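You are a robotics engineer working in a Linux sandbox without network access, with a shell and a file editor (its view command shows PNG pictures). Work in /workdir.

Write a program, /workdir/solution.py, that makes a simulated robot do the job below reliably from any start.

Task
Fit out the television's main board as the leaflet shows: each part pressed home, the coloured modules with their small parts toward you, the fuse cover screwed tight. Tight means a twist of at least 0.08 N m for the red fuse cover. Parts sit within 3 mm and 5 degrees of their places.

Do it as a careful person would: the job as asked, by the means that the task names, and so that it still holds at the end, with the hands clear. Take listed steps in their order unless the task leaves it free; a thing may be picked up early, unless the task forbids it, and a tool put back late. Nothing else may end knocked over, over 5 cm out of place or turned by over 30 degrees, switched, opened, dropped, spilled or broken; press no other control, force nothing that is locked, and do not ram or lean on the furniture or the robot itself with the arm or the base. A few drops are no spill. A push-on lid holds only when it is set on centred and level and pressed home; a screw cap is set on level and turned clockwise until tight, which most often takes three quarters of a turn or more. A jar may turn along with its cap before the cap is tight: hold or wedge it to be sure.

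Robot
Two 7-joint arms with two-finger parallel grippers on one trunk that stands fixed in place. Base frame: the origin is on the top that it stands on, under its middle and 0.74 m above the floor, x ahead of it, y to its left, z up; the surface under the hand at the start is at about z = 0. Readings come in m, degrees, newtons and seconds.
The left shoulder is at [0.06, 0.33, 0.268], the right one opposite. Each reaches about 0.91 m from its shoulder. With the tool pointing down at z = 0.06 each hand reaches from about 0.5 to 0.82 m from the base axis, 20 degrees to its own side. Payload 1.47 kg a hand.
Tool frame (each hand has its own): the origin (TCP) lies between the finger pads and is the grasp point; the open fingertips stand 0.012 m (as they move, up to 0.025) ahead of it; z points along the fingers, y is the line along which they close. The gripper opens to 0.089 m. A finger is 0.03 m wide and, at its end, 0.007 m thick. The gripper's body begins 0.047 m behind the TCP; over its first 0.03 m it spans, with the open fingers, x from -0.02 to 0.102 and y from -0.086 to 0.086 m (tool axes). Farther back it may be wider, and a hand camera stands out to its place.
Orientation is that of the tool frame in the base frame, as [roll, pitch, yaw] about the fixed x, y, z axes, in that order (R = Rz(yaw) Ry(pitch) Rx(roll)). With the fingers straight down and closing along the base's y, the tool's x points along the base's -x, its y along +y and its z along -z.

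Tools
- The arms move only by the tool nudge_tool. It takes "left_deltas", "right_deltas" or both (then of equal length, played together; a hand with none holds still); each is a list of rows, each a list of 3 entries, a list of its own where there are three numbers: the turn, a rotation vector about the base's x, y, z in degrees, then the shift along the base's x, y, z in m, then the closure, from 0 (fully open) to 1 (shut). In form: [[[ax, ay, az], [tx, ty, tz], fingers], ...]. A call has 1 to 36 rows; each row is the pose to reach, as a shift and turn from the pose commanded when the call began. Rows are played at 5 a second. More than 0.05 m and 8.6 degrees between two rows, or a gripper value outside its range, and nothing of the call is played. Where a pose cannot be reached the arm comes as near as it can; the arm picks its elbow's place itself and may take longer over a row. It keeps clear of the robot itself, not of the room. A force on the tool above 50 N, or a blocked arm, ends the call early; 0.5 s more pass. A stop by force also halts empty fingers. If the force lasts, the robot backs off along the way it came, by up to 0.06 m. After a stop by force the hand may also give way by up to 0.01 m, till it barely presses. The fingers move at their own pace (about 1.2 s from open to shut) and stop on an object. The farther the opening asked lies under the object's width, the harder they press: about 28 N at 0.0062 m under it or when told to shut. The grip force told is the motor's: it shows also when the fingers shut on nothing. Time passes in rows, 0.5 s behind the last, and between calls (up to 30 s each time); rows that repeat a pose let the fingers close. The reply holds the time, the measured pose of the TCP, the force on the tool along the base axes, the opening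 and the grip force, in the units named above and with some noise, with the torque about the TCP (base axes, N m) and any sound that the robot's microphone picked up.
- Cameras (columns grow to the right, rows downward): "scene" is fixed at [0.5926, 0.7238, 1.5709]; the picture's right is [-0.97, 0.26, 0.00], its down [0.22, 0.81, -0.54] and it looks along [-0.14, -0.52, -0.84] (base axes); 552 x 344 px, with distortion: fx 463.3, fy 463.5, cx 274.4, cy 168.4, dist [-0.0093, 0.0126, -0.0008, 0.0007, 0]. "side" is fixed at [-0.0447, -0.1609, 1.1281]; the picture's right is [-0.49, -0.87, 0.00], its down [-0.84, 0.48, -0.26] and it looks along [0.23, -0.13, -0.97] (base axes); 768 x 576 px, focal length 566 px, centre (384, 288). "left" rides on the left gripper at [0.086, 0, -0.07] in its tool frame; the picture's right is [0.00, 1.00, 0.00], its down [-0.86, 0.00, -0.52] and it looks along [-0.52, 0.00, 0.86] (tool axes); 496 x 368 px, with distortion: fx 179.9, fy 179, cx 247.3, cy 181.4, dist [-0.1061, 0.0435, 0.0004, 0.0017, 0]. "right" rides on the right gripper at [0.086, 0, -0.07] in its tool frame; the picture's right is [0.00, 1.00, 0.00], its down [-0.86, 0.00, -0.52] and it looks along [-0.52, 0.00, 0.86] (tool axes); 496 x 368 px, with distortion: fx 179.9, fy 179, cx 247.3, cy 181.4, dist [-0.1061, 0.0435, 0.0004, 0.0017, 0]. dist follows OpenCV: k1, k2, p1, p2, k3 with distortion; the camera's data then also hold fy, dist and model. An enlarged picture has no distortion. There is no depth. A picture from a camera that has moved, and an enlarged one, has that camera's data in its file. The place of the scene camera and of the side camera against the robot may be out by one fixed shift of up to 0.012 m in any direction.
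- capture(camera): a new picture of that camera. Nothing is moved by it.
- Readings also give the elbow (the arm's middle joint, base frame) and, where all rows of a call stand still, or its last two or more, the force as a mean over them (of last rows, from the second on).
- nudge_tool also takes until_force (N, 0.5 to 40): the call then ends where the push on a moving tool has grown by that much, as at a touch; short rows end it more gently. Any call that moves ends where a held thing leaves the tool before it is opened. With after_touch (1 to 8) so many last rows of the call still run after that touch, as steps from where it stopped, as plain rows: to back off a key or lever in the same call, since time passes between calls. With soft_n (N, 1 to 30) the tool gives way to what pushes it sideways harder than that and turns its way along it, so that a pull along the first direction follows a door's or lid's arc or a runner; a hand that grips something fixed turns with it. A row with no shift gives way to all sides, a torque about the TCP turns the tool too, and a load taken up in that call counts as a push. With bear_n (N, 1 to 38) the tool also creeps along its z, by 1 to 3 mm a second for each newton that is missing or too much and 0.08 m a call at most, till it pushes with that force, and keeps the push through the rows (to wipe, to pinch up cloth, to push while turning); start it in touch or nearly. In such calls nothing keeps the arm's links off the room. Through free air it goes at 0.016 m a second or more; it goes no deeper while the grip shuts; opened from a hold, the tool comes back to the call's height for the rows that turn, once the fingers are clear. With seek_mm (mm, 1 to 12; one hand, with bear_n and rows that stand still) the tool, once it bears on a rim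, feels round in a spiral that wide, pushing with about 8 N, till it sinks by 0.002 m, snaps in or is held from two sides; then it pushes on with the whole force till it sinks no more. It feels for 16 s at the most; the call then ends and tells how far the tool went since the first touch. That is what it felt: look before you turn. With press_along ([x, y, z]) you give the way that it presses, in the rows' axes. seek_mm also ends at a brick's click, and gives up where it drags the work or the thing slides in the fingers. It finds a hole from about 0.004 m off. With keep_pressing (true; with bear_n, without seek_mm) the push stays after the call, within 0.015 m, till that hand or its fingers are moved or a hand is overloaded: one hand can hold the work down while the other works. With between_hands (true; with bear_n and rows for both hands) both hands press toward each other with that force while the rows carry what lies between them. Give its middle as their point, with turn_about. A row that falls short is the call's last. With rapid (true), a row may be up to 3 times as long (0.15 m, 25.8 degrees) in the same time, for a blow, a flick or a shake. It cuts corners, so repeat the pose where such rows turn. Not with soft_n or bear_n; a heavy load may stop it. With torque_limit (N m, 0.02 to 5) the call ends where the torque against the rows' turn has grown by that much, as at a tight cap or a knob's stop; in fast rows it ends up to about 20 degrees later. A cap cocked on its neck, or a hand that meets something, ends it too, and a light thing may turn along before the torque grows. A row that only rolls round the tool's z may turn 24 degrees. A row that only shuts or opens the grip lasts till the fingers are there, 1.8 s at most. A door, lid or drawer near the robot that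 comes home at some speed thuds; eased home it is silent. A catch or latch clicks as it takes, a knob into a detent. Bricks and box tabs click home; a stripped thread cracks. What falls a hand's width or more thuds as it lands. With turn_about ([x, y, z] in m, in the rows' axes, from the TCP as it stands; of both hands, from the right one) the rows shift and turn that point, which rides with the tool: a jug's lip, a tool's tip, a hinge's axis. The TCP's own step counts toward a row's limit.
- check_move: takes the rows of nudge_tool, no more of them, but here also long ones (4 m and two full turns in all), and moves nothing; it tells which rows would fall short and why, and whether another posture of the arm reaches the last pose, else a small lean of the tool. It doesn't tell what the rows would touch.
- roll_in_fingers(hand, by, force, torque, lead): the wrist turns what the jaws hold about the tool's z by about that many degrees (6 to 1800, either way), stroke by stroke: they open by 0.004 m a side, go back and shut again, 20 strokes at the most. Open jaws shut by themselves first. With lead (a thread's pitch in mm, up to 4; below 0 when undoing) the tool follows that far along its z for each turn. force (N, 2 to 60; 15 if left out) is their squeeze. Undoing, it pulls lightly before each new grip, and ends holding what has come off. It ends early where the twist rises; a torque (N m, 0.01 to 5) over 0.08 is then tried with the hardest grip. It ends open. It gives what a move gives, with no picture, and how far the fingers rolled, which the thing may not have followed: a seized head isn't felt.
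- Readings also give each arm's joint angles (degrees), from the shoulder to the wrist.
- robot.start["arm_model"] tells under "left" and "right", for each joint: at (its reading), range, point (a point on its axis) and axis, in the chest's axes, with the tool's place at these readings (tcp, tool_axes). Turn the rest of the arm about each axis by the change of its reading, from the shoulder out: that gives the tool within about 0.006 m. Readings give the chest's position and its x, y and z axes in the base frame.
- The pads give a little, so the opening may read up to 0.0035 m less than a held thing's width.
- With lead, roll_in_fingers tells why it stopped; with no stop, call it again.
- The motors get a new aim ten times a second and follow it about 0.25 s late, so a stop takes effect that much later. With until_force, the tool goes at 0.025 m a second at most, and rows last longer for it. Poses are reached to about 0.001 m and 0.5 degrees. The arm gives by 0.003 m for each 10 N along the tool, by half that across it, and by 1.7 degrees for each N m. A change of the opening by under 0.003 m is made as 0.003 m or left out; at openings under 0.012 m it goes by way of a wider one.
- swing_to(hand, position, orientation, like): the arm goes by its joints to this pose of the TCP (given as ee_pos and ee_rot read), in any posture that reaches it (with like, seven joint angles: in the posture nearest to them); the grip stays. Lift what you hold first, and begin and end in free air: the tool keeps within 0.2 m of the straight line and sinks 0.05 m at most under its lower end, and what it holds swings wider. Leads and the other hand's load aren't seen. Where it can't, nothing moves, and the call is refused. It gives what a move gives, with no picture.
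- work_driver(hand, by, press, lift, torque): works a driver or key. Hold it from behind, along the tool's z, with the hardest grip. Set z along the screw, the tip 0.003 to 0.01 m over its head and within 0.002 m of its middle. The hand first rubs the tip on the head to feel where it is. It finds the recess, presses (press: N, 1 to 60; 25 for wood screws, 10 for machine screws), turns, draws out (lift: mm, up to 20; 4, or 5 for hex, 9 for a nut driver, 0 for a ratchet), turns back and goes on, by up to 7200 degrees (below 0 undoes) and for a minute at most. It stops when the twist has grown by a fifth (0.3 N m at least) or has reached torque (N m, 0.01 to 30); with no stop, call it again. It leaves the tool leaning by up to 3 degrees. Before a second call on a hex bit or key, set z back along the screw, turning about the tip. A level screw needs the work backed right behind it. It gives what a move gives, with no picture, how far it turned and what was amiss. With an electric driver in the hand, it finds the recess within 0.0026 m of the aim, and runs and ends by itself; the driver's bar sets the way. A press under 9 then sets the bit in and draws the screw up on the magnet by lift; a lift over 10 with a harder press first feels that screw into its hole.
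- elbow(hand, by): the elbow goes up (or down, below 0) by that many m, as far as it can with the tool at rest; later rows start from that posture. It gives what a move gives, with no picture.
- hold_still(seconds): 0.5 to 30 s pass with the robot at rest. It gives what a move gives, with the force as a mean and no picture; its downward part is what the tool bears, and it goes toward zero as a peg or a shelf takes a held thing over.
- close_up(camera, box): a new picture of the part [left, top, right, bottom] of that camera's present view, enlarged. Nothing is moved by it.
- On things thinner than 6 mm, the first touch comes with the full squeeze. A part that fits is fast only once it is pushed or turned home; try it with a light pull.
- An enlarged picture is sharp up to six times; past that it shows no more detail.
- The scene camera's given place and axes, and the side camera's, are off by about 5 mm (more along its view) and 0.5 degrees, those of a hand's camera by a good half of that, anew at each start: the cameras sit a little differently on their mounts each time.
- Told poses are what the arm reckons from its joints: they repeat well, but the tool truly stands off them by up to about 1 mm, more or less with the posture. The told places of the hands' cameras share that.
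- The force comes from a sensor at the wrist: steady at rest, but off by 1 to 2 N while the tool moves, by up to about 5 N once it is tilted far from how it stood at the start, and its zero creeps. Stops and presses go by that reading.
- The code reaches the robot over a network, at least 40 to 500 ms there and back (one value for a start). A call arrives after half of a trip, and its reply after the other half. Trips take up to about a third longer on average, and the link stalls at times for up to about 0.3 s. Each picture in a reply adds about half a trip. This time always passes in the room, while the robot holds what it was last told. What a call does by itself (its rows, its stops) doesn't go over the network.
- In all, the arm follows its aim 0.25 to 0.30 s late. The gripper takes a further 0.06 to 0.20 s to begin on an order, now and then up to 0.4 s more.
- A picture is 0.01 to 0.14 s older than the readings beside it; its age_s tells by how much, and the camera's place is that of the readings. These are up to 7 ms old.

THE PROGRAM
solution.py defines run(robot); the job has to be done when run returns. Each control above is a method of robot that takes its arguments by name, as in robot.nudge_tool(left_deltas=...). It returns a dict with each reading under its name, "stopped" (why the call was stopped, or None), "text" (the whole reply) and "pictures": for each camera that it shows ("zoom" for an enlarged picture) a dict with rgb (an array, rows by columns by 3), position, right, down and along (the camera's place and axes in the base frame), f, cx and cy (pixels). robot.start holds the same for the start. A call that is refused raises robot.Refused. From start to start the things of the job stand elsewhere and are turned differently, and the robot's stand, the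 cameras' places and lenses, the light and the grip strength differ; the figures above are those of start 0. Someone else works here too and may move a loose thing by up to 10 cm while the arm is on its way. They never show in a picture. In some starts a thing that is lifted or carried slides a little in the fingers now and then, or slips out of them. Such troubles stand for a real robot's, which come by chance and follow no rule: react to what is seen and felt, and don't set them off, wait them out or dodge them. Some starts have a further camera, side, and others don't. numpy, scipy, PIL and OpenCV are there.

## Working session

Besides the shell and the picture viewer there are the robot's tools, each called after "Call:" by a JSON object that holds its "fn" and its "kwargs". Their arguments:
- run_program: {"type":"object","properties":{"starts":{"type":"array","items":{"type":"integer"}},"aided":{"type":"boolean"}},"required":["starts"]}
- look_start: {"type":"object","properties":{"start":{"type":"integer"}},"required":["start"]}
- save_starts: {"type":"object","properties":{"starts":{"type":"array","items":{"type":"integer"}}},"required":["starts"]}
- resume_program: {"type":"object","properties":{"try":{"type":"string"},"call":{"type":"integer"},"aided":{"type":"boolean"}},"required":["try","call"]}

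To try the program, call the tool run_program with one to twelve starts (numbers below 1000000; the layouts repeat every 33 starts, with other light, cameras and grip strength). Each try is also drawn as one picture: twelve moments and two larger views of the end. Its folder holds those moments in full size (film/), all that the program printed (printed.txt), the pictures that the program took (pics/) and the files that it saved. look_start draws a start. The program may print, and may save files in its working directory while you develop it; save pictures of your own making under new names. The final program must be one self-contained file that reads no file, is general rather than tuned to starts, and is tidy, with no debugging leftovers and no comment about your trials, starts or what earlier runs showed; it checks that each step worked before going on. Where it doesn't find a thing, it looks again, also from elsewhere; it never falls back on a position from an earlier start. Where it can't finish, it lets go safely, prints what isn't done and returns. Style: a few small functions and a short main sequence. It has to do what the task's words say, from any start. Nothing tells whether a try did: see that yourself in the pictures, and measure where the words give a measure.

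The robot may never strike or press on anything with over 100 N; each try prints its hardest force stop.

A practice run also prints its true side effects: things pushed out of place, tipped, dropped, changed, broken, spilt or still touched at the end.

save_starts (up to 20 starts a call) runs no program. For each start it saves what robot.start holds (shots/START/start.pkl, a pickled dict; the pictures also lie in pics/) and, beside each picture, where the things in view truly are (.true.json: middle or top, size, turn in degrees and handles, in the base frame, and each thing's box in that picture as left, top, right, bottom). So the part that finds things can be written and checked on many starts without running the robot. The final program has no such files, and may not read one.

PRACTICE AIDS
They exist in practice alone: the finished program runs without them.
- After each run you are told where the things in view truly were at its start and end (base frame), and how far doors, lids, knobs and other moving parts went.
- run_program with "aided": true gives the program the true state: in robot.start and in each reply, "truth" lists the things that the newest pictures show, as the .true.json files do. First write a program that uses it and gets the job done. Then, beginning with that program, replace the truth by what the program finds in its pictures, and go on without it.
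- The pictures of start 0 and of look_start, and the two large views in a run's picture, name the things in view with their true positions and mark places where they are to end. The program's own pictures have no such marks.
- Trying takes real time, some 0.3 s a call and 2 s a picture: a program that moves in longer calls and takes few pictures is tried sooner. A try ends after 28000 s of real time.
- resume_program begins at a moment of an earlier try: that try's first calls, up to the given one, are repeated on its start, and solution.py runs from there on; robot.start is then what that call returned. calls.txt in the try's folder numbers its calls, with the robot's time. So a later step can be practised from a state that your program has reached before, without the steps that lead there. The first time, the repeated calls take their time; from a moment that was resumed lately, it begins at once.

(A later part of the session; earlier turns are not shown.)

```bash
cd /workdir && cat src/70_handle.py src/80_job.py; for f in hooks s9 s10 rec core cover t11 t12 build mont; do echo "#### dev/$f.py"; cat dev/$f.py; done
```

```text
# ---------------------------------------------------------------- handling a part

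GIVE = 0.3 * MM         # how far the arm gives for each newton
PRESS = 38.0


def raised(T, height):
    return pose(height * Z) @ T


def sight_of(cell, arm, part, margin=18 * MM):
    return Sight(cell.view(arm, around(part.middle, part.kind.radius + margin)), cell.bodies(but=part))


def take(cell, part, move):
    """Go to the part, make sure that it is still there, grip it and lift it."""
    arm, kind, grasp = move.arm, part.kind, move.grasp
    cell.travel(arm, move.take.joints)
    arm.set_opening(WIDEST)
    sights = [sight_of(cell, arm, part)]
    fingers = apply(part.pose @ grasp.tool, finger_balls(WIDEST)[:, :3])
    height = apply(part.pose, kind.corners)[:, 2].max() - fingers[:, 2].min() + 15 * MM
    arm.set_opening(move.take.opening)
    arm.feel_way(backed_off(part.pose @ grasp.tool, height))
    sights.append(sight_of(cell, arm, part))
    T, support = align(kind.solids, part.pose, sights, spread([2, 2, 1], [1.5, 1.5, 3]), (2.5, 1.2, 0.8))
    if support < BARELY_SEEN or not colours_agree(kind, T, sights[1:]):
        raise Setback(f"the {kind.name} isn't where it was")
    part.pose = unspun(kind, T, part.pose)
    arm.feel_way(part.pose @ grasp.tool)
    arm.grasp = Grasp(inverse(part.pose) @ arm.tcp, grasp.width)
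    arm.set_opening(0)
    if not -4.5 * MM < arm.opening - grasp.width < 1.5 * MM:
        arm.set_opening(move.take.opening)
        raise Setback(f"the fingers didn't close well on the {kind.name}")
    arm.part, arm.grasp = part, Grasp(centred(arm.grasp.tool, grasp.tool), grasp.width)
    arm.feel_way(aloft(arm.tcp, arm.hand()), force=20)


def centred(tool, planned):
    """The grasp once the fingers have squared the part up between them."""
    step = step_between(planned, tool)
    closing = planned[:3, 1]
    return displaced(planned, np.r_[step[:3] - closing * (step[:3] @ closing), closing * (step[3:] @ closing)])


def check_hold(cell, arm):
    """See how the part sits in the fingers, since it may have slid."""
    part, kind, axes = arm.part, arm.part.kind, arm.tcp[:3, :3]
    part.pose = expected = arm.tcp @ inverse(arm.grasp.tool)
    sights, pivot = [sight_of(cell, arm, part)], arm.tcp[:3, 3] + 15 * MM * axes[:, 2] - expected[:3, 3]
    fits = [align(kind.solids, expected, sights, spread([0.6, 0.4, 0.6], [0.4, 1.5, 0.4], axes, pivot), (1.5, 0.8, 0.5))]
    slid = climb(kind.skin, expected[None], sights, spread([4, 0, 4], [0, 8, 0], axes), keeps=(1, 6, 6, 5, 4, 4, 3))
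    fits += [align(kind.solids, T, sights, spread([3, 0.4, 3], [0.4, 6, 0.4], axes, pivot), (3, 1.5, 0.8, 0.5))
             for T in (expected, *slid[:2])]
    part.pose, support = max(fits, key=lambda fit: fit[1] + 0.06 * (fit is fits[0]))
    part.pose = unspun(kind, part.pose, expected)
    arm.grasp = Grasp(inverse(part.pose) @ arm.tcp, arm.grasp.width)
    return support


def lower(arm, depth, force, pace, **options):
    """Go down that far, or until the push has grown by that force."""
    arm.slide(raised(arm.tcp, -depth), pace, until_force=force, **options)


def let_go(cell, arm, opening, rest):
    """Take the push off, open the fingers and lift the hand away."""
    arm.play([np.r_[Z * max(0, arm.force[2] - rest - 1) * GIVE, 0, 0, 0]])
    part, arm.part = arm.part, None
    part.pose = arm.tcp @ inverse(arm.grasp.tool)
    arm.set_opening(opening)
    cell.rise(arm)


def set_down(cell, arm, put):
    """Carry the part to a place on the bench and leave it there."""
    cell.travel(arm, put.joints)
    check_hold(cell, arm)
    tool = put.pose @ arm.grasp.tool
    arm.feel_way(aloft(tool, arm.hand()))
    arm.feel_way(raised(tool, 5 * MM))
    rest = arm.force[2]
    lower(arm, 12 * MM, 2.5, 1 * MM)
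    let_go(cell, arm, put.opening, rest)


def socket_sight(cell, arm, seat):
    sight = Sight(cell.view(arm, around(seat[:3, 3] + 8 * MM * Z, 70 * MM)), cell.bodies(but=arm.part))
    sight.add([(arm.part.kind.solids, arm.tcp @ inverse(arm.grasp.tool))])
    return sight


def line_up(cell, arm, seat, sights):
    """Bring the part just over its socket; returns the tool's pose once the part is home."""
    kind = arm.part.kind
    height = (kind.mouth - kind.seat) * MM
    arm.feel_way(raised(seat @ arm.grasp.tool, height + 14 * MM))
    check_hold(cell, arm)
    leeway = spread(1.2, 0.15, pivot=seat[:3, 3] - cell.board[:3, 3])
    board, support = align(BOARD, cell.board, [*sights, socket_sight(cell, arm, seat)], leeway, (2, 1, 0.6))
    if support < BARELY_SEEN:
        raise Setback(f"the socket for the {kind.name} isn't to be seen")
    home = pose(apply(board @ inverse(cell.board), seat[:3, 3]), seat[:3, :3]) @ arm.grasp.tool
    arm.feel_way(raised(home, height + 4 * MM))
    arm.slide(raised(home, height + 3 * MM))
    return home


def push_home(arm, home):
    """Slide the part into its socket and press; tells whether it snapped in."""
    lower(arm, arm.tcp[2, 3] - home[2, 3] + 16 * MM, PRESS, 3 * MM, soft_n=2)
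    return "snap" in arm.heard


def screw_home(arm, home):
    """Set the cover on its thread and turn it clockwise; tells whether it came tight."""
    lower(arm, arm.tcp[2, 3] - home[2, 3] + 2 * MM, 4, 1 * MM, soft_n=2)
    arm.part = None
    reply = arm.call("roll_in_fingers", hand=arm.side, by=900, force=20, torque=0.14, lead=2)
    return "tight" in reply["text"]


def insert(cell, arm, put):
    """Carry the part to its socket and make it fast there."""
    part = arm.part
    cell.travel(arm, put.joints)
    sights = [socket_sight(cell, arm, put.pose)]
    home = line_up(cell, arm, put.pose, sights)
    rest = arm.force[2]
    fast = (screw_home if part.kind is COVER else push_home)(arm, home)
    arm.part = part
    let_go(cell, arm, put.opening, rest)
    if not fast:
        raise Setback(f"the {part.kind.name} didn't go home")
    part.pose, part.home = put.pose, True
# ---------------------------------------------------------------- the job

def fit(cell, kind, seat):
    """Fetch a part of that kind and put it in its seat."""
    part = min((part for part in cell.parts if part.kind is kind and not part.home),
               key=lambda part: np.linalg.norm(part.middle - seat[:3, 3]), default=None)
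    if part is None:
        raise Setback(f"no {kind.name} was found")
    for _ in range(6):
        inspect(cell, part)
        move = Planner(cell, part, seat).first_move(part.pose)
        take(cell, part, move)
        if not move.stopovers:
            return insert(cell, move.arm, move.put)
        set_down(cell, move.arm, move.put)
    raise Setback(f"the {kind.name} won't stand")
#### dev/hooks.py
# dev only: logging and recording
import time,os,pickle,traceback,functools,re
np.set_printoptions(precision=1,suppress=True,linewidth=220)
REPLAY=globals().get('REPLAY')
LOG=open('log.txt' if not REPLAY else '/tmp/replay.log','w'); NOW=[0,0]; TRUTH={}
START=int(os.getcwd().split('start')[-1]) if not REPLAY else REPLAY-132000
def P(*a): print('%4d %5.0f'%tuple(NOW),*a,file=LOG,flush=True)
def S6(A,B,axes=np.eye(3)): s=step_between(A,B); return np.r_[s[:3]@axes*1e3,np.degrees(s[3:]@axes)]
def PS(T,k): return '%s z%s y%s'%(apply(T,k.middle)*1e3,(T[:3,2]*100).round().astype(int),(T[:3,1]*100).round().astype(int))
class Recorder:
    def __init__(s,robot):
        s.r=robot; s.Refused=robot.Refused; s.start=robot.start; s.f=open('rec.pkl','wb') if not REPLAY else None; s.dump(('start',{},s.slim(robot.start,True)))
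    def slim(s,r,all=False):
        r=dict(r); r['pictures']={k:{**p,'rgb':cv2.imencode('.png',p['rgb'])[1]} for k,p in r.get('pictures',{}).items() if all or k=='zoom'} if s.f else {}
        return r
    def dump(s,x):
        if s.f: pickle.dump(x,s.f); s.f.flush()
    def __getattr__(s,name):
        def f(**kw):
            try: r=getattr(s.r,name)(**kw)
            except s.Refused as e:
                NOW[0]+=1; s.dump((name,kw,str(e))); P('   REFUSED',name,e); raise
            NOW[0]+=1; NOW[1]=r.get('t',NOW[1]); s.dump((name,kw,s.slim(r)))
            for t in r.get('truth',[]): TRUTH.setdefault(t['name'],{})[tuple(np.round(t['centre'],2))]=t
            TRUTH['last']=r.get('truth',[])
            h=[l for l in r.get('text','').split('\n') if l.startswith('heard')]
            if r.get('stopped') or h: P('   .',name,str(r.get('stopped'))[:75],h) if h or 'as much as was asked' not in r['stopped'] else 0
            if name=='roll_in_fingers' or 'seek_mm' in kw: P('   text',re.sub(r'\n(left|right|chest|t:)[^\n]*','','\n'+r['text']).replace('\n',' | ')[:700])
            return r
        return f
def near_truth(part):
    ts=[t for t in TRUTH.get('last',[]) if np.linalg.norm(np.array(t['centre'])-part.middle)<.02]
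    return ' '.join('T[%s %s %s %s %s]'%(t['name'][:6],(part.middle-t['centre'])*1e3,t['yaw'],t['tilt'],t['foot_top_z']) for t in ts)
def wrap(name,after=None,before=None,owner=None):
    f=getattr(owner,name) if owner else globals()[name]
    def g(*a,**k):
        pre=before(*a,**k) if before else None; t=time.process_time()
        r=f(*a,**k)
        if after:
            m=after(r,pre,*a,**k)
            if m is not None: P(name,'(%.1fs)'%(time.process_time()-t),m)
        return r
    setattr(owner,name,g) if owner else globals().__setitem__(name,g)
wrap('locate_bench',lambda r,p,c:'%s leaflet %s'%(c.board[:3,3]*1e3,(inverse(c.board)@c.leaflet)[:3,3]*1e3))
wrap('calibrate',lambda r,p,c,a:'%s mount %s board %s'%(a.side,S6(np.eye(4),a.mount),S6(np.eye(4),c.board)))
wrap('survey',lambda r,p,c,*a:'missing %s '%[k.name for k in missing(c)]+'; '.join('%s %s'%(q.kind.name[:6],(q.middle*1e3).round().astype(int)) for q in c.parts if not q.home))
wrap('pinpoint',lambda r,p,k,g,s,tumbled=False:'  %s %s sup %.2f gain %s%s'%(k.name,PS(r[0],k),r[1],judge(k.skin,r[0][None],s)[:,0].round(),' tumbled'*tumbled))
wrap('inspect',lambda r,p,c,q:'%s %s moved %s %s'%(q.kind.name,PS(q.pose,q.kind),(q.middle-p)*1e3,near_truth(q)),lambda c,q:q.middle)
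wrap('first_move',lambda m,p,s,T:'%s stopovers %d cost %.1f lean %.0f/%.0f w %.1f open %.0f/%.0f tool %s to %s'%(m.arm.side,m.stopovers,m.cost,lean_of(T@m.grasp.tool),lean_of(m.put.pose@m.grasp.tool),m.grasp.width*1e3,m.take.opening*1e3,m.put.opening*1e3,m.grasp.tool[:3,3]*1e3,m.put.pose[:3,3]*1e3),owner=Planner)
wrap('take',lambda r,p,c,q,m:'refined %s opening %.1f'%(S6(p,q.pose),m.arm.opening*1e3),lambda c,q,m:q.pose)
wrap('check_hold',lambda r,p,c,a:'  sup %.2f change %s'%(r,S6(inverse(p),inverse(a.grasp.tool))),lambda c,a:a.grasp.tool)
wrap('line_up',lambda r,p,c,a,seat,s:'  socket %s off %s'%(S6(seat@a.grasp.tool,r)[:3],S6(r,a.tcp)))
wrap('lower',lambda r,p,a,d,f,*x,**k:'  %s by %s force %s foot z %.1f %s'%(f,S6(p[0],a.tcp),a.force-p[1],(a.tcp@inverse(a.grasp.tool))[2,3]*1e3,a.heard),lambda a,*x,**k:(a.tcp,a.force))
wrap('let_go',lambda r,p,c,a,*x:'  %s %s'%(PS(p.pose,p.kind),near_truth(p)),lambda c,a,*x:a.part)
_init=Setback.__init__
def _sb(s,m): _init(s,m); P('SETBACK',m)
Setback.__init__=_sb
#### dev/s9.py
SUBSETS=[(0,6,8),(3,15,16),(4,10),(12,13,17)]
def run(robot):
    cell=Cell(Recorder(robot)); t0=time.time()
    try:
        locate_bench(cell)
        for a in cell.arms: calibrate(cell,a)
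        survey(cell,STEPS[0][0],cell.board[:3,3])
        for i in SUBSETS[START%4]:
            kind,at=STEPS[i]; P('==== STEP',i,kind.name)
            try: fit(cell,kind,cell.board@pose(np.r_[at,kind.seat]*MM))
            except Setback as e:
                for a in cell.arms:
                    if a.part: return
    except Exception: P(traceback.format_exc())
    finally: P('END wall %.0f cpu %.0f'%(time.time()-t0,time.process_time()))
#### dev/s10.py
SUBSETS=[(6,8,13),(15,16,3),(4,0),(10,12),(17,13),(15,16,4)]
def line_up(cell, arm, seat, sights):
    kind = arm.part.kind
    height = (kind.mouth - kind.seat) * MM
    arm.feel_way(raised(seat @ arm.grasp.tool, height + 14 * MM))
    check_hold(cell, arm)
    leeway = spread(1.2, 0.15, pivot=seat[:3, 3] - cell.board[:3, 3])
    board, support = align(BOARD, cell.board, [*sights, socket_sight(cell, arm, seat)], leeway, (2, 1, 0.6))
    home = pose(apply(board @ inverse(cell.board), seat[:3, 3]), seat[:3, :3]) @ arm.grasp.tool
    arm.feel_way(raised(home, height + 11 * MM)); arm.slide(raised(home, height + 9 * MM))
    return home
def probe(arm,home,limit):
    f0=arm.force; k=arm.part.kind; rows=[]; snaps=0
    for i in range(70):
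        h=(arm.tcp[2,3]-home[2,3])*1e3+k.seat; f=arm.force-f0
        d=1.5 if not (k is CAN and 45<h<74 and np.linalg.norm(f)<3) else 6
        arm.play([np.r_[0,0,-d*MM,0,0,0]]); f=arm.force-f0; e=S6(home,arm.tcp)
        rows.append('%.1f:%.0f(%.0f,%.0f)%s'%(e[2]+k.seat,f[2],f[0],f[1],' '+arm.heard if arm.heard else ''))
        snaps+=bool(arm.heard) or snaps>0
        if snaps>=3 or f[2]>limit or e[2]<-9: break
    P('probe',k.name,'off',S6(home,arm.tcp),' '.join(rows)); return snaps>0
def push_home(arm,home): return probe(arm,home,41)
def screw_home(arm,home):
    probe(arm,home,4); arm.part=None
    for i in range(2):
        z=arm.tcp[2,3]; r=arm.call("roll_in_fingers", hand=arm.side, by=720, force=20, torque=0.14, lead=2); P('rolled',(arm.tcp[2,3]-z)*1e3,arm.opening,arm.force,arm.joints)
    return True
def run(robot):
    cell=Cell(Recorder(robot)); t0=time.time()
    try:
        locate_bench(cell)
        for a in cell.arms: calibrate(cell,a)
        survey(cell,STEPS[0][0],cell.board[:3,3])
        for i in SUBSETS[START%6]:
            kind,at=STEPS[i]; P('==== STEP',i,kind.name)
            try: fit(cell,kind,cell.board@pose(np.r_[at,kind.seat]*MM))
            except Setback as e:
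                for a in cell.arms:
                    if a.part: return
        for p in cell.parts:
            if abs(p.middle-cell.board[:3,3])[:2].max()<.15 and p.middle[2]>.03:
                for h in (100,200):
                    a=cell.face(p.middle,h,45,.17,but=p)
                    if a: cell.view(a,around(p.middle,.04))
    except Exception: P(traceback.format_exc())
    finally: P('END wall %.0f cpu %.0f'%(time.time()-t0,time.process_time()))
#### dev/rec.py
import pickle,cv2,numpy as np,glob
def records(run):
    f=open(glob.glob(f'/workdir/runs/{run}')[0]+'/rec.pkl','rb'); out=[]
    while True:
        try: out.append(pickle.load(f))
        except EOFError: return out
def unslim(r):
    return {**r,'pictures':{k:{**p,'rgb':cv2.imdecode(p['rgb'],1)} for k,p in r['pictures'].items()}}
class Stop(BaseException): pass
class Replay:
    class Refused(Exception): pass
    def __init__(s,run,until=10**9): s.R=records(run); s.start=unslim(s.R[0][2]); s.k=0; s.until=until
    def __getattr__(s,name):
        def f(**kw):
            s.k+=1
            if s.k>=len(s.R) or s.k>s.until or s.R[s.k][0]!=name: raise Stop(s.k)
            r=s.R[s.k][2]
            if isinstance(r,str): raise s.Refused(r)
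            return unslim(r)
        return f
def replay(run,until=10**9,patch=None):
    """Runs the try's own program on its replies; returns its globals, with the calls of some functions in CALLS."""
    G={'REPLAY':int(run.split('start')[1])+33*4*1000,'__name__':'sol'}
    import sys,types; m=types.ModuleType('sol'); m.__dict__.update(G); sys.modules['sol']=m; G=m.__dict__
    exec(compile(open(f'/workdir/runs/{run}/solution.py').read(),'sol','exec'),G)
    if patch: patch(G)
    try: G['run'](Replay(run,until))
    except Stop as e: G['STOPPED']=e
    return G
#### dev/core.py
import glob,json,pickle,sys,time
sys.path.insert(0,'/workdir/dev')
for _f in sorted(glob.glob('/workdir/src/[0-8]*.py')): exec(compile(open(_f).read(),_f,'exec'))
from mont import mont
np.set_printoptions(precision=2,suppress=True,linewidth=200)
def pic(f):
    d=json.load(open(f[:-4]+'.json')); d['rgb']=cv2.imread(f)[...,::-1].copy(); return d
def draw(view,bodies,K=2,others=(),crop=None):
    sight=Sight(view,list(others))
    im=cv2.resize(view.rgb[...,::-1].astype(np.uint8),None,fx=K,fy=K,interpolation=cv2.INTER_CUBIC); allp=[]
    for solids,T in bodies:
        e=Edges(sight,solids,T,1); p,w=e.points,e.weight
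        uv=(view.project(apply(T,p))+0.5)*K-0.5; allp+=list(uv)
        for q,ww in zip(uv,w): cv2.circle(im,tuple(int(round(c*16)) for c in q),14,(0,255,0) if ww>.7 else (255,0,255),-1,cv2.LINE_AA,4)
    if crop and allp:
        lo=np.maximum(np.min(allp,0)-crop,0).astype(int); hi=(np.max(allp,0)+crop).astype(int); im=im[lo[1]:hi[1],lo[0]:hi[0]]
    return im
def fit_dims(make,dims,items,sig=3.0,reaches=(2,1,1,0.6),fixed=(),leeway=None,verbose=True):
    """items: list of [T,views]; make(dims)->solids. Joint fit of dims and each item's pose."""
    keys=[k for k in dims if k not in fixed]; dims=dict(dims); d0=dict(dims); n=len(keys)
    leeway=spread([5,5,0.3],[.1,.1,5]) if leeway is None else leeway; leeway=leeway.diagonal(); T0=[it[0] for it in items]
    for reach in reaches:
        base=make(dims); pert=[make({**dims,k:dims[k]+1e-3}) for k in keys]; rows=[]
        for ii,(T,views) in enumerate(items):
            for v in views:
                eye=apply(inverse(T),v.eye)
                def pts(solids):
                    out=[]
                    for s,b in zip(solids,base):
                        if s.edges.shape!=b.edges.shape: s=b
                        o=s.outline(eye); ob=b.outline(eye)
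                        if len(o[0])!=len(ob[0]): o=ob
                        out.append(o[0]+o[1])
                    return np.concatenate(out)
                allp=pts(base); v.sight=getattr(v,'sight',None) or Sight(v,list(getattr(v,'others',()))); e=Edges(v.sight,base,T,reach); p,w=e.points,e.weight
                if len(p)<5: continue
                from scipy.spatial import cKDTree
                idx=cKDTree(allp).query(p)[1]
                width,pix,nor,where,st=e.width,e.pixels,e.normal,e.where,e.strength
                J=np.zeros((len(p),n+6*len(items)))
                for j in range(n):
                    ch=[i for i,(s,b) in enumerate(zip(pert[j],base)) if s.edges.shape!=b.edges.shape or s.bevel!=b.bevel or not np.array_equal(s.edges,b.edges)]
                    if ch: J[:,j]=((v.project(apply(T,pts([pert[j][i] if i in ch else base[i] for i in range(len(base))])[idx]))-pix)*nor).sum(1)/1e-3
                for j in range(6): J[:,n+6*ii+j]=((v.project(apply(displaced(T,np.eye(6)[j]*1e-6),p))-pix)*nor).sum(1)/1e-6
                rows.append((J,where,st,w,width))
        x=np.zeros(n+6*len(items)); pw=np.r_[np.full(n,sig),np.tile(leeway,len(items))]**-2.
        xp=np.r_[[d0[k]-dims[k] for k in keys],np.concatenate([step_between(it[0],t0) for it,t0 in zip(items,T0)])]
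        for narrow in (.6,.5,.4,.35,.3,.3,.3,.3):
            A=np.diag(pw); b=pw*(xp-x); fs=0;tt=0
            for J,where,st,w,width in rows:
                sg=max(.7,narrow*width); miss=where-(J@x)[:,None]; sh=st*np.exp(-.5*(miss/sg)**2); su=sh.sum(1); m=(sh*miss).sum(1)/(su+1e-9); tr=w*su/(su+.15)/(2*sg)**2
                A+=J.T@(J*tr[:,None]); b+=J.T@(m*tr); fs+=w@sh.max(1); tt+=w.sum()
            x+=np.linalg.solve(A,b)
        for j,k in enumerate(keys): dims[k]+=x[j]
        for ii,it in enumerate(items): it[0]=displaced(it[0],x[n+6*ii:n+6*ii+6])
    sd=np.sqrt(np.diag(np.linalg.inv(A)))
    if verbose: print('support %.2f'%(fs/tt),' '.join('%s=%.2f%s'%(k,dims[k],'?' if sd[j]>0.3 else '') for j,k in enumerate(keys)))
    return dims
def dataset(run):
    d=pickle.load(open(run+'/data.pkl','rb'))
    for v in d['views']: v['pic']['rgb']=cv2.imdecode(v['pic']['rgb'],1)
    return d
#### dev/cover.py
from core import *
from layouts import things
from label1 import NAMES
F=pickle.load(open('dev/found13.pkl','rb'))
class Fake:
    start={f'{s}_{k}':v for s in SHOULDER for k,v in dict(ee_pos=[0,0,1],ee_rot=[0,0,0],contact_force=[0,0,0],opening=.089).items()}
    start.update({f'{s}_joint angles':PARKED*SENSE[s] for s in SHOULDER})
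def world(s,flip):
    T=things(s); red=[t for t in T if t['name'].startswith('red pl')][0]['centre']; B=pose([red[0]+.013,red[1]-.282,0])
    cell=Cell(Fake); cell.board=B
    for t in T:
        k=NAMES[t['name'][:6]]; R=turn(Z,t['yaw']-90+(180 if 'plug' in t['name'] else 180*flip))@turn(Y,t['tilt'] if t['tilt']<40 else 90)
        c=np.array(t['centre']); 
        if t['tilt']>40: c[2]=max(c[2],k.half[0])
        cell.parts.append(Part(k,pose(c)@R@pose(-k.middle)))
    if s in F:
        cell.leaflet=F[s][0]@LEAFLET_LEAN; cell.parts+=[Part(COVER,pose(apply(P,COVER.middle)*[1,1,0])) for n,P in F[s][1] if n=='fuse cover']
    else:
        for u in np.arange(.15,.24,.01):
            cell.leaflet=B@pose([u,0,0])@LEAFLET_LEAN
            if not any(abs(p.middle[1]-B[1,3])<.2 and p.middle[0]-B[0,3]>u-.035 for p in cell.parts): break
    return cell
def test(a):
    s,flip=a; cell=world(s,flip); line=''; t0=time.time(); worst=0
    for kind,at in STEPS:
        seat=cell.board@pose(np.r_[at,kind.seat]*MM); part=next((p for p in cell.parts if p.kind is kind and not p.home),None)
        if part is None: part=Part(kind,seat,True); cell.parts.append(part); line+=' -'; continue
        t=time.time()
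        try:
            m=Planner(cell,part,seat).first_move(part.pose)
            line+=' %s%d%s'%(m.arm.side[0],m.stopovers,'(%d/%d)'%(lean_of(part.pose@m.grasp.tool),lean_of(m.put.pose@m.grasp.tool)) if V else '')
            if m.stopovers>(abs(part.pose[2,2])<.7): line+='!'+kind.name[:4]
        except Setback as e: line+=' FAIL:'+kind.name[:5]+str((apply(inverse(cell.board),part.middle)*1e3).round())
        worst=max(worst,time.time()-t)
        part.pose,part.home=seat,True
    print(s,flip,'%.1f %.1f'%(time.time()-t0,worst),line,flush=True)
V='v' in sys.argv
if __name__=='__main__':
    from multiprocessing import Pool
    S=[int(a) for a in sys.argv[1:] if a.isdigit()] or range(33)
    Pool(2).map(test,[(s,f) for s in S for f in ((0,1) if 'b' in sys.argv else (0,))],1)
#### dev/t11.py
from core import *
from rec import *
np.set_printoptions(precision=0)
rows=[]
for run in sys.argv[1:]:
  for run in sorted(glob.glob(f'runs/{run}*')):
    R=records(run[5:])
    for k,(n,kw,r) in enumerate(R):
        if n!='swing_to': continue
        side=kw['hand']; q=np.array(kw['like'])*SENSE[side]; hand=OPEN_HAND[OPEN_HAND[:,3]>0]
        c=arm_balls(side,q[None],hand)[0]; radii,link=np.r_[LINK_BALLS[:,3],hand[:,3]],np.r_[LINK_OF,np.full(len(hand),7)]
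        a,b=np.nonzero((link-link[:,None]>=3)); d=np.linalg.norm(c[a]-c[b],axis=1)-radii[a]-radii[b]; i=d.argmin()
        O=Obstacles([(STAND,np.eye(4))],MAST); g=O.gaps(c[None,link>=2],radii[link>=2])[0]
        res='REF' if isinstance(r,str) else 'other' if abs(np.array(r[side+'_joint angles'])*SENSE[side]-q).max()>8 else 'ok'
        rows.append((min(d[i],g),run[5:],k,res,'own %.0f'%(d[i]*1e3),int(link[a[i]]),int(link[b[i]]),'stand %.0f'%(g*1e3),q))
rows.sort(key=lambda r:r[0]); seen=set()
for i,r in enumerate(rows):
    if (i<22 or r[3]!='ok') and tuple(r[-1]) not in seen: print(*r[1:]); seen.add(tuple(r[-1]))
print(len(rows))
#### dev/t12.py
from core import *
from rec import *
from label1 import show
ims=[]
for s in range(4):
    got=[]
    def patch(G):
        f=G['collect']
        def g(cell,kinds,floor,sights,*a):
            n=len(cell.parts); f(cell,kinds,floor,sights,*a); got.append((sights,cell.parts[n:]))
            if len(got)==2: raise Stop()
        G['collect']=g
    replay(f'014_start{s}',patch=patch)
    for sights,parts in got:
        v=sights[0].view; ims+=[draw(v,[(p.kind.solids,p.pose) for p in parts],K=1),show(v)]
mont(ims,4)
#### dev/build.py
import sys,glob
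extra=sys.argv[1:]
files=sorted(glob.glob('/workdir/src/[0-8]*.py'))+(extra or glob.glob('/workdir/src/9*.py'))
parts=[open(f).read().rstrip()+'\n' for f in files]
open('/workdir/solution.py','w').write('\n\n'.join(parts))
#### dev/mont.py
import sys,cv2,numpy as np,glob
def mont(files,cols,out='/workdir/dev/m.png',rot=False,scale=1):
    T=[]
    for f in files:
        im=cv2.imread(f) if isinstance(f,str) else f
        if rot: im=cv2.rotate(im,cv2.ROTATE_180)
        if scale!=1: im=cv2.resize(im,None,fx=scale,fy=scale,interpolation=cv2.INTER_AREA if scale<1 else cv2.INTER_CUBIC)
        im=im.copy()
        if isinstance(f,str): cv2.putText(im,f.split('/')[-1][:3],(3,15),0,.5,(0,255,255),1)
        T.append(im)
    h=max(t.shape[0] for t in T); w=max(t.shape[1] for t in T)
    T=[cv2.copyMakeBorder(t,0,h-t.shape[0],0,w-t.shape[1],cv2.BORDER_CONSTANT) for t in T]
    while len(T)%cols: T.append(np.zeros_like(T[0]))
    cv2.imwrite(out,np.vstack([np.hstack(T[i:i+cols]) for i in range(0,len(T),cols)]))
if __name__=='__main__':
    run,cols=sys.argv[1],int(sys.argv[2]); rot='r' in sys.argv[4:]; sc=[float(a[1:]) for a in sys.argv[4:] if a.startswith('s')]
    ids=[]
    for a in sys.argv[3].split(','):
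        ids+=list(range(int(a.split('-')[0]),int(a.split('-')[-1])+1))
    d=glob.glob(f'/workdir/runs/{run}*')[0]
    mont([f for i in ids for f in sorted(glob.glob(f'{d}/pics/{i:03d}_*.png'))],cols,rot=rot,scale=sc[0] if sc else 1)
```

```bash
cd /workdir && export OMP_NUM_THREADS=1 OPENBLAS_NUM_THREADS=1; python3 dev/t11.py 015 | tail -30; ls runs | tail -30; ls runs/015_start1; cat runs/015_start1/log.txt | cut -c1-260
```

```text
015_start10 167 ok own 188 2 5 stand 25 [-90.  -7.  -9. 130.  19.  61.  72.]
015_start8 91 ok own 109 4 7 stand 27 [ -40.   52.  -70.  121.  105.  128. -105.]
015_start10 65 ok own 89 2 7 stand 29 [   8.   18.   43.  137.   15.  100. -160.]
015_start6 184 ok own 160 2 7 stand 30 [  10.   29.   67.  118.  -12.   94. -156.]
015_start10 98 ok own 175 2 5 stand 32 [-43. -17. -37. 128. -15.  77.  60.]
015_start10 97 ok own 163 2 5 stand 33 [-43. -17. -37. 133. -14.  70.  53.]
015_start10 95 ok own 152 2 5 stand 34 [-43. -17. -36. 138. -13.  64.  46.]
015_start10 82 ok own 152 4 7 stand 35 [ 47. -37.  13.  87.  -3. 109.  64.]
015_start8 92 ok own 59 4 7 stand 36 [ -42.   88.  -95.  115.  123.  146. -136.]
015_start10 1 ok own 119 4 7 stand 40 [  0. -20.   0.  68.   0. 122.   0.]
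015_start10 5 ok own 174 4 7 stand 40 [ -7.  -4. -19.  89.   4.  91.   2.]
015_start10 6 ok own 198 4 7 stand 40 [-15.  13. -37. 109.   9.  61.   4.]
015_start10 9 ok own 199 4 7 stand 40 [-26.   7. -37. 116.   5.  59. -96.]
015_start10 12 ok own 198 4 7 stand 40 [-37.  11. -19. 109.   4.  61.  92.]
015_start10 15 ok own 197 4 7 stand 40 [-37.  18. -23. 101.   8.  63.  28.]
015_start10 18 ok own 172 4 7 stand 40 [-18.  -1. -12.  84.   4.  93.  14.]
015_start10 20 ok own 183 2 5 stand 40 [ 17.  -7.  21. 129.   3.  57.  96.]
015_start10 23 ok own 172 2 5 stand 40 [  4. -14.  24. 135.   6.  57. -96.]
015_start10 26 ok own 160 2 5 stand 40 [   7.  -20.   23.  141.    9.   58. -156.]
015_start10 29 ok own 159 2 5 stand 40 [ 10. -21.  22. 141.   9.  58. 116.]
015_start10 52 other own 183 2 5 stand 40 [  8.  -2.   7. 135. -25.  45. -88.]
015_start10 81 other own 167 4 7 stand 40 [ 69. -65.  25. 105.  12.  97. 109.]
015_start10 86 REF own 185 2 5 stand 40 [-51.   7. -33. 125. -15.  46.  80.]
015_start10 147 other own 155 4 7 stand 40 [-27.   4. -15.  82.   8. 105.   0.]
015_start10 170 other own 190 2 5 stand 40 [-85.   4.  10. 124.  -5.  70. -12.]
015_start6 193 REF own 160 4 7 stand 40 [ -0.  29.  78. 112. -38. 103.  19.]
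015_start8 223 other own 189 2 5 stand 40 [ 44.   3.  -8. 130. -16.  60. -44.]
357
005_start0
006_start0
007_start0
008_start0
009_start0
010_start0
011_start0
011_start12
013_start0
013_start15
013_start18
013_start2
013_start21
013_start24
013_start25
013_start27
013_start3
013_start6
013_start8
013_start9
014_start0
014_start1
014_start2
014_start3
015_start10
015_start11
015_start6
015_start7
015_start8
015_start9ls: cannot access 'runs/015_start1': No such file or directory
cat: runs/015_start1/log.txt: No such file or directory
```

View /workdir/start0/pics/000_side.png

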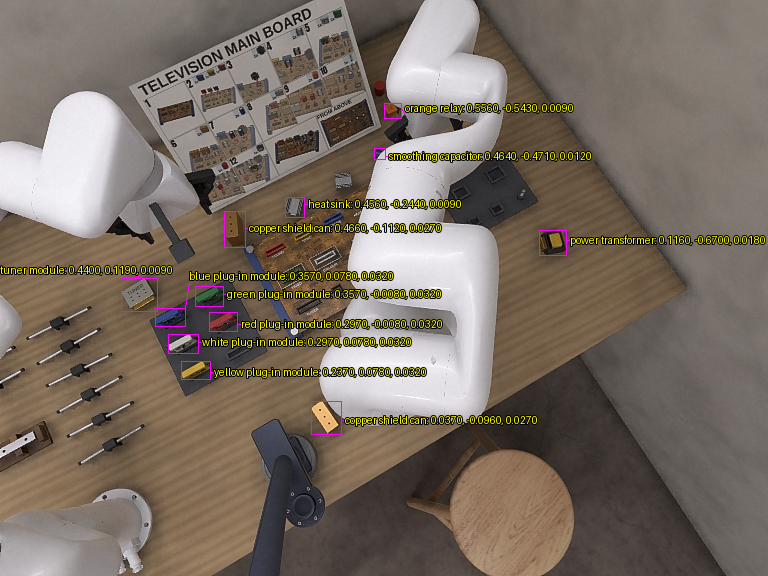

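```bash
cd /workdir && for s in 10 6; do echo "## $s"; cut -c1-330 runs/015_start$s/log.txt | grep -v "^.\{11\}pinpoint" | head -70; done
```

```text
## 10
   4     7 locate_bench (0.7s) [ 360.6 -137.9   -0. ] leaflet [208.2 -37.4   0. ]
  17    25 calibrate (1.1s) left mount [ 0.   1.3 -0.3 -0.   0.1  0. ] board [ 360.8 -140.5   -0.1    0.    -0.    -0.1]
  31    49 calibrate (1.2s) right mount [ 0.3 -0.2 -3.9 -0.2  0.1  0.1] board [ 359.  -141.    -0.4   -0.    -0.     0.1]
  48    72 survey (2.8s) missing [] green  [410 140  31]; red mo [350 140  31]; blue m [408 228  32]; yellow [288 228  32]; white  [347 228  31]; fuse [ 287 -526   22]; shield [151  16  26]; power  [ 507 -278   17]; flybac [ 463 -514   14]; tuner [ 183 -211    8]; capaci [ 210 -314   11]; capaci [ 575 -456   10]; fuse c [  97 -4
  48    72 ==== STEP 17 power transformer
  54    83 inspect (0.5s) power transformer [ 506.7 -276.6   18.9] z[ 69 -72   0] y[-72 -69   1] moved [0.1 1.  1.8] T[power  [-0.3 -0.6  0.9] 44.0 90 [0.0, 0.036]]
  54    83 first_move (0.2s) right stopovers 1 cost 2.7 lean 15/75 w 44.0 open 58/58 tool [24.6  0.  39.3] to [  69.  -161.7    0. ]
  63   104 take (0.2s) refined [-0.1 -0.1  0.1 -0.3 -0.5  0.2] opening 44.0
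  66   109 check_hold (0.1s)   sup 0.49 change [ 0.6 -1.   0.2  0.4  0.3 -0.1]
  69   117 lower (0.0s)   2.5 by [ 0.2  0.6 -2.5 -0.1  0.2  0. ] force [ 0.2 -0.1  2.3] foot z 2.1 
  72   121 let_go (0.0s)   [  68.9 -161.    25. ] z[  0   0 100] y[-50  86   0] T[power  [0.9 0.  2. ] -60.0 0 [0.0, 0.045]]
  80   133 inspect (1.2s) power transformer [  69.5 -161.5   24.8] z[  1   0 100] y[-45  89   1] moved [ 0.6 -0.5 -0.3] T[power  [ 1.5 -0.5  1.8] -60.0 0 [0.0, 0.045]]
  80   133 first_move (0.1s) left stopovers 0 cost 2.1 lean 16/15 w 44.0 open 58/58 tool [ 5.   0.  45.3] to [ 293.7 -259.5   28.6]
  86   146    REFUSED swing_to it found no way there; nothing moved
  86   146 SETBACK swing_to was refused: it found no way there; nothing moved
  88   147    REFUSED swing_to it found no way there; nothing moved
  88   147 SETBACK swing_to was refused: it found no way there; nothing moved
  94   152    REFUSED swing_to it found no way there; nothing moved
  94   152 SETBACK swing_to was refused: it found no way there; nothing moved
  96   154    REFUSED swing_to it found no way there; nothing moved
  96   154 SETBACK swing_to was refused: it found no way there; nothing moved
 100   157    REFUSED swing_to it found no way there; nothing moved
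 100   157 SETBACK swing_to was refused: it found no way there; nothing moved
 106   162    REFUSED swing_to it found no way there; nothing moved
 106   162 SETBACK swing_to was refused: it found no way there; nothing moved
 106   162 SETBACK the left arm can't get there: swing_to was refused: it found no way there; nothing moved
 106   162 ==== STEP 13 relay
 115   177 inspect (0.7s) relay [ 426.9 -342.5    9.8] z[  7 100   1] y[-100    7   -4] moved [-0.5  1.1  3.9] T[orange [-0.1 -0.5  0.8] 177.0 90 [0.0, 0.018]]
 115   177 first_move (0.7s) right stopovers 2 cost 1.9 lean 16/15 w 21.6 open 36/36 tool [-25.9   0.    7.9] to [168.9 -84.    9. ]
 124   196 take (0.3s) refined [ 1.1 -1.4  2.2 -0.4  1.8  1. ] opening 22.0
 126   200 check_hold (0.1s)   sup 0.68 change [-2.2  0.7  2.   0.  -0.8  0.4]
 129   208 lower (0.0s)   2.5 by [-0.7  0.6 -3.4  0.   0.   0. ] force [-0.4 -0.5  0.5] foot z 10.2 
 132   212 let_go (0.0s)   [ 169.2 -100.7   10.2] z[   0 -100    0] y[100   0   0] T[orange [ 0.2 -1.7  1.2] 0.0 90 [0.0, 0.018]]
 144   228 inspect (0.5s) relay [169.5 -99.9   9.5] z[   1 -100    5] y[100   1   1] moved [ 0.3  0.7 -0.6] T[orange [ 0.5 -0.9  0.5] 0.0 90 [0.0, 0.018]]
 144   228 first_move (0.4s) left stopovers 1 cost 2.5 lean 27/60 w 21.6 open 36/36 tool [-24.1   0.   34.9] to [108.8 -61.6   0. ]
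 156   253 take (0.3s) refined [ 0.2 -0.7  0.9  0.4  0.1 -0.4] opening 22.0
 159   257 check_hold (0.1s)   sup 0.67 change [-2.1 -0.4 -1.4  0.  -3.2 -0. ]
 162   266 lower (0.0s)   2.5 by [ 0.  -0.7 -4.7  0.   0.1  0.1] force [-0.5 -0.2  0.7] foot z 0.5 
 165   269 let_go (0.0s)   [108.5 -62.5  18. ] z[  0   0 100] y[-49 -87   0] T[orange [ 2.5 -2.5 -0. ] -120.0 0 [0.0, 0.035]]
 172   278 inspect (0.7s) relay [106.4 -60.7  17.4] z[  0   1 100] y[-49 -87   1] moved [-2.1  1.9 -0.5] T[orange [ 0.4 -0.7 -0.6] -120.0 0 [0.0, 0.035]]
 172   278 first_move (0.1s) left stopovers 0 cost 2.2 lean 15/15 w 21.6 open 36/36 tool [-5.7  0.  42.2] to [293.2 -86.3  28.6]
 182   298 take (0.3s) refined [ 0.3 -0.2  0.6  0.4 -0.1 -0.2] opening 22.0
 187   304 check_hold (0.2s)   sup 0.61 change [-0.5  0.9 -0.2  0.3 -0.4 -0. ]
 206   321    . nudge_tool None ['heard: snap']
 208   322 probe relay off [ 1.4 -0.2  1.1  0.3  0.3  0. ] 44.1:0(-0,-0) 43.2:-0(-0,-0) 41.6:-0(-0,0) 39.5:0(-0,0) 38.4:0(-0,-0) 37.5:2(1,0) 37.2:4(2,0) 36.6:7(2,1) 36.2:10(1,2) 36.0:12(1,4) 35.6:16(1,5) 34.5:17(0,6) 34.4:19(-0,7) 34.1:22(-0,8) 33.6:26(-1,9) 30.2:22(-0,8) heard: snap 30.1:25(-1,9) 30.1:27(-2,10)
 211   326 let_go (0.0s)   [295.2 -85.9  47. ] z[  0   0 100] y[   0 -100    0] T[orange [ 1.2 -0.9 -0. ] -90.0 0 [0.029, 0.064]]
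 219   337 END wall 268 cpu 17
## 6
   4     8 locate_bench (0.7s) [357.5  67.9  -0. ] leaflet [222.1  22.1   0. ]
  16    29 calibrate (1.2s) left mount [ 4.4  0.8 -0.3  0.2  0.2  0.1] board [359.5  61.2  -0.1   0.   -0.   -0.1]
  30    54 calibrate (1.3s) right mount [-0.  -0.7 -5.9  0.  -0.   0.1] board [359.6  61.1  -0.5   0.   -0.    0. ]
  60   114 survey (6.8s) missing ['heat sink'] green  [409 341  29]; blue m [407 429  31]; red mo [346 343  33]; yellow [287 429  32]; white  [346 430  32]; fuse [ 288 -324   21]; shield [514 156  29]; tuner [460 345  11]; flybac [216  63  17]; shield [387 528  21]; power  [504  45  19]; relay [130 -51  10]; fuse c [ 429 -259   
  60   114 ==== STEP 6 white module
  66   126 inspect (0.8s) white module [346.4 429.1  31.8] z[  0   1 100] y[  2 100  -1] moved [ 0.4 -0.5 -0.5] T[white  [-0.6  1.1 -0.2] -90.0 0 [0.007, 0.056]]
  66   126 first_move (0.1s) left stopovers 0 cost 1.1 lean 0/0 w 12.0 open 26/26 tool [-0. -0. 59.] to [365.1 106.3  28.6]
  75   148 take (0.3s) refined [0.1 0.9 0.8 1.5 0.2 1.2] opening 12.0
  79   154 check_hold (0.2s)   sup 0.44 change [-0.   0.2 -0.3 -0.6  0.  -0.1]
  97   176    . nudge_tool None ['heard: snap']
  99   178 probe white module off [ 1.8 -0.7  1.1  0.2  0.7  0.2] 44.3:0(0,0) 43.0:0(0,0) 41.8:0(0,-0) 39.4:0(0,0) 38.4:-0(0,-0) 37.9:1(1,-0) 36.5:4(2,-0) 36.1:6(1,0) 35.8:9(-0,1) 34.5:11(-1,1) 34.3:15(-2,2) 34.2:19(-4,3) 33.6:23(-5,5) 33.6:24(-4,5) 30.2:22(-4,4) heard: snap 30.1:25(-6,5) 30.1:29(-7,5)
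 102   182 let_go (0.0s)   [365.6 105.5  54.9] z[  0   0 100] y[  0 100   0] T[white  [1.6 0.5 0.9] -90.0 2 [0.029, 0.078]]
 102   182 ==== STEP 8 shield can
 114   202 inspect (1.1s) shield can [515.2 154.5  27.5] z[  0   0 100] y[-12 -99   0] moved [ 0.8 -1.2 -1.2] T[copper [0.2 0.5 0.5] -97.0 0 [0.0, 0.055]]
 114   202 first_move (0.1s) left stopovers 0 cost 1.0 lean 0/0 w 25.4 open 39/39 tool [-0. -0. 56.] to [365.1 106.3  28.6]
 123   224 take (0.2s) refined [ 0.1  0.4  0.4 -0.1  0.1 -0.2] opening 25.2
 127   230 check_hold (0.1s)   sup 0.87 change [ 0.1  0.4 -0.2  0.1 -0.2 -0. ]
 169   279 probe shield can off [ 0.3 -2.4 -9.5 -0.  -0.1  0. ] 87.4:0(0,0) 84.8:0(-0,0) 83.6:0(0,0) 82.7:0(0,0) 80.3:0(0,0) 79.2:-0(0,0) 78.2:0(0,-0) 76.0:-0(-0,0) 74.9:0(0,0) 72.9:0(0,0) 67.6:0(0,0) 60.8:0(0,0) 55.8:0(0,0) 49.3:0(0,0) 43.2:-0(0,0) 41.7:0(0,-0) 39.8:0(-0,0) 38.8:0(0,-0) 37.7:-0(0,0) 35.3:0(0,-0) 34.5:-0(0,0) 33
 172   284 let_go (0.0s)   [365.1 103.9  47.5] z[  0   0 100] y[   0 -100    0] T[copper [ 0.1 -1.1 -7.5] -90.0 0 [0.028, 0.083]] T[white  [ 1.1 -1.1 -6.5] -90.0 2 [0.029, 0.078]]
 172   284 SETBACK the shield can didn't go home
 172   284 ==== STEP 13 relay
 180   300 inspect (0.7s) relay [131.1 -51.8   9.7] z[42 91  1] y[ 91 -42   0] moved [ 1.1 -0.7 -0.4] T[orange [0.1 1.2 0.7] 155.0 90 [0.0, 0.018]]
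 180   300 first_move (0.5s) right stopovers 1 cost 2.6 lean 44/45 w 21.6 open 36/36 tool [25.   0.  37.5] to [ 169.6 -118.9    0. ]
 192   330 take (0.3s) refined [ 0.1 -0.3  0.6  0.8 -0.3 -0.4] opening 22.0
 193   330    REFUSED swing_to it found no way there; nothing moved
 193   330 SETBACK swing_to was refused: it found no way there; nothing moved
 198   338 check_hold (0.1s)   sup 0.60 change [-0.5  0.1  0.7 -0.1 -0.2 -0. ]
 201   348 lower (0.0s)   2.5 by [ 0.3  0.4 -3.6 -0.  -0.1  0.1] force [-0.3  0.1  0.8] foot z 1.3 
 204   353 let_go (0.0s)   [ 170.3 -118.9   18.8] z[  0   0 100] y[-100    0    0] T[orange [0.3 0.1 0.8] 0.0 0 [0.0, 0.035]]
 214   370 inspect (0.8s) relay [ 169.6 -118.2   17.5] z[ -1  -3 100] y[100   0   1] moved [-0.7  0.8 -1.3] T[orange [-0.4  0.8 -0.5] 0.0 0 [0.0, 0.035]]
 214   370 first_move (0.1s) left stopovers 0 cost 1.0 lean 2/0 w 21.6 open 36/36 tool [-0.   0.  41.1] to [294.  116.   28.5]
 223   391 take (0.3s) refined [ 0.2 -0.2  1.5 -0.2  0.4 -0. ] opening 22.0
 227   398 check_hold (0.2s)   sup 0.60 change [ 0.1 -0.3 -2.2  0.3 -2.4  0. ]
 243   417    . nudge_tool None ['heard: snap']
 245   419 probe relay off [-0.1 -0.5  2.6  0.3  0.4  0. ] 44.2:0(0,0) 42.2:-1(0,0) 40.8:0(0,0) 39.9:-0(0,0) 38.5:2(-2,-0) 38.2:2(-2,-2) 36.8:5(-4,-1) 36.6:7(-4,-0) 35.7:10(-5,1) 35.1:11(-5,1) 34.6:14(-6,2) 32.9:14(-6,2) 31.7:16(-7,2) heard: snap 31.7:18(-8,3) 31.6:23(-8,5)
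 248   424 let_go (0.0s)   [293.7 115.6  49.4] z[  1  -1 100] y[  0 100   1] T[orange [0.7 0.6 2.4] 90.0 3 [0.029, 0.065]]
 264   455 END wall 372 cpu 21
```

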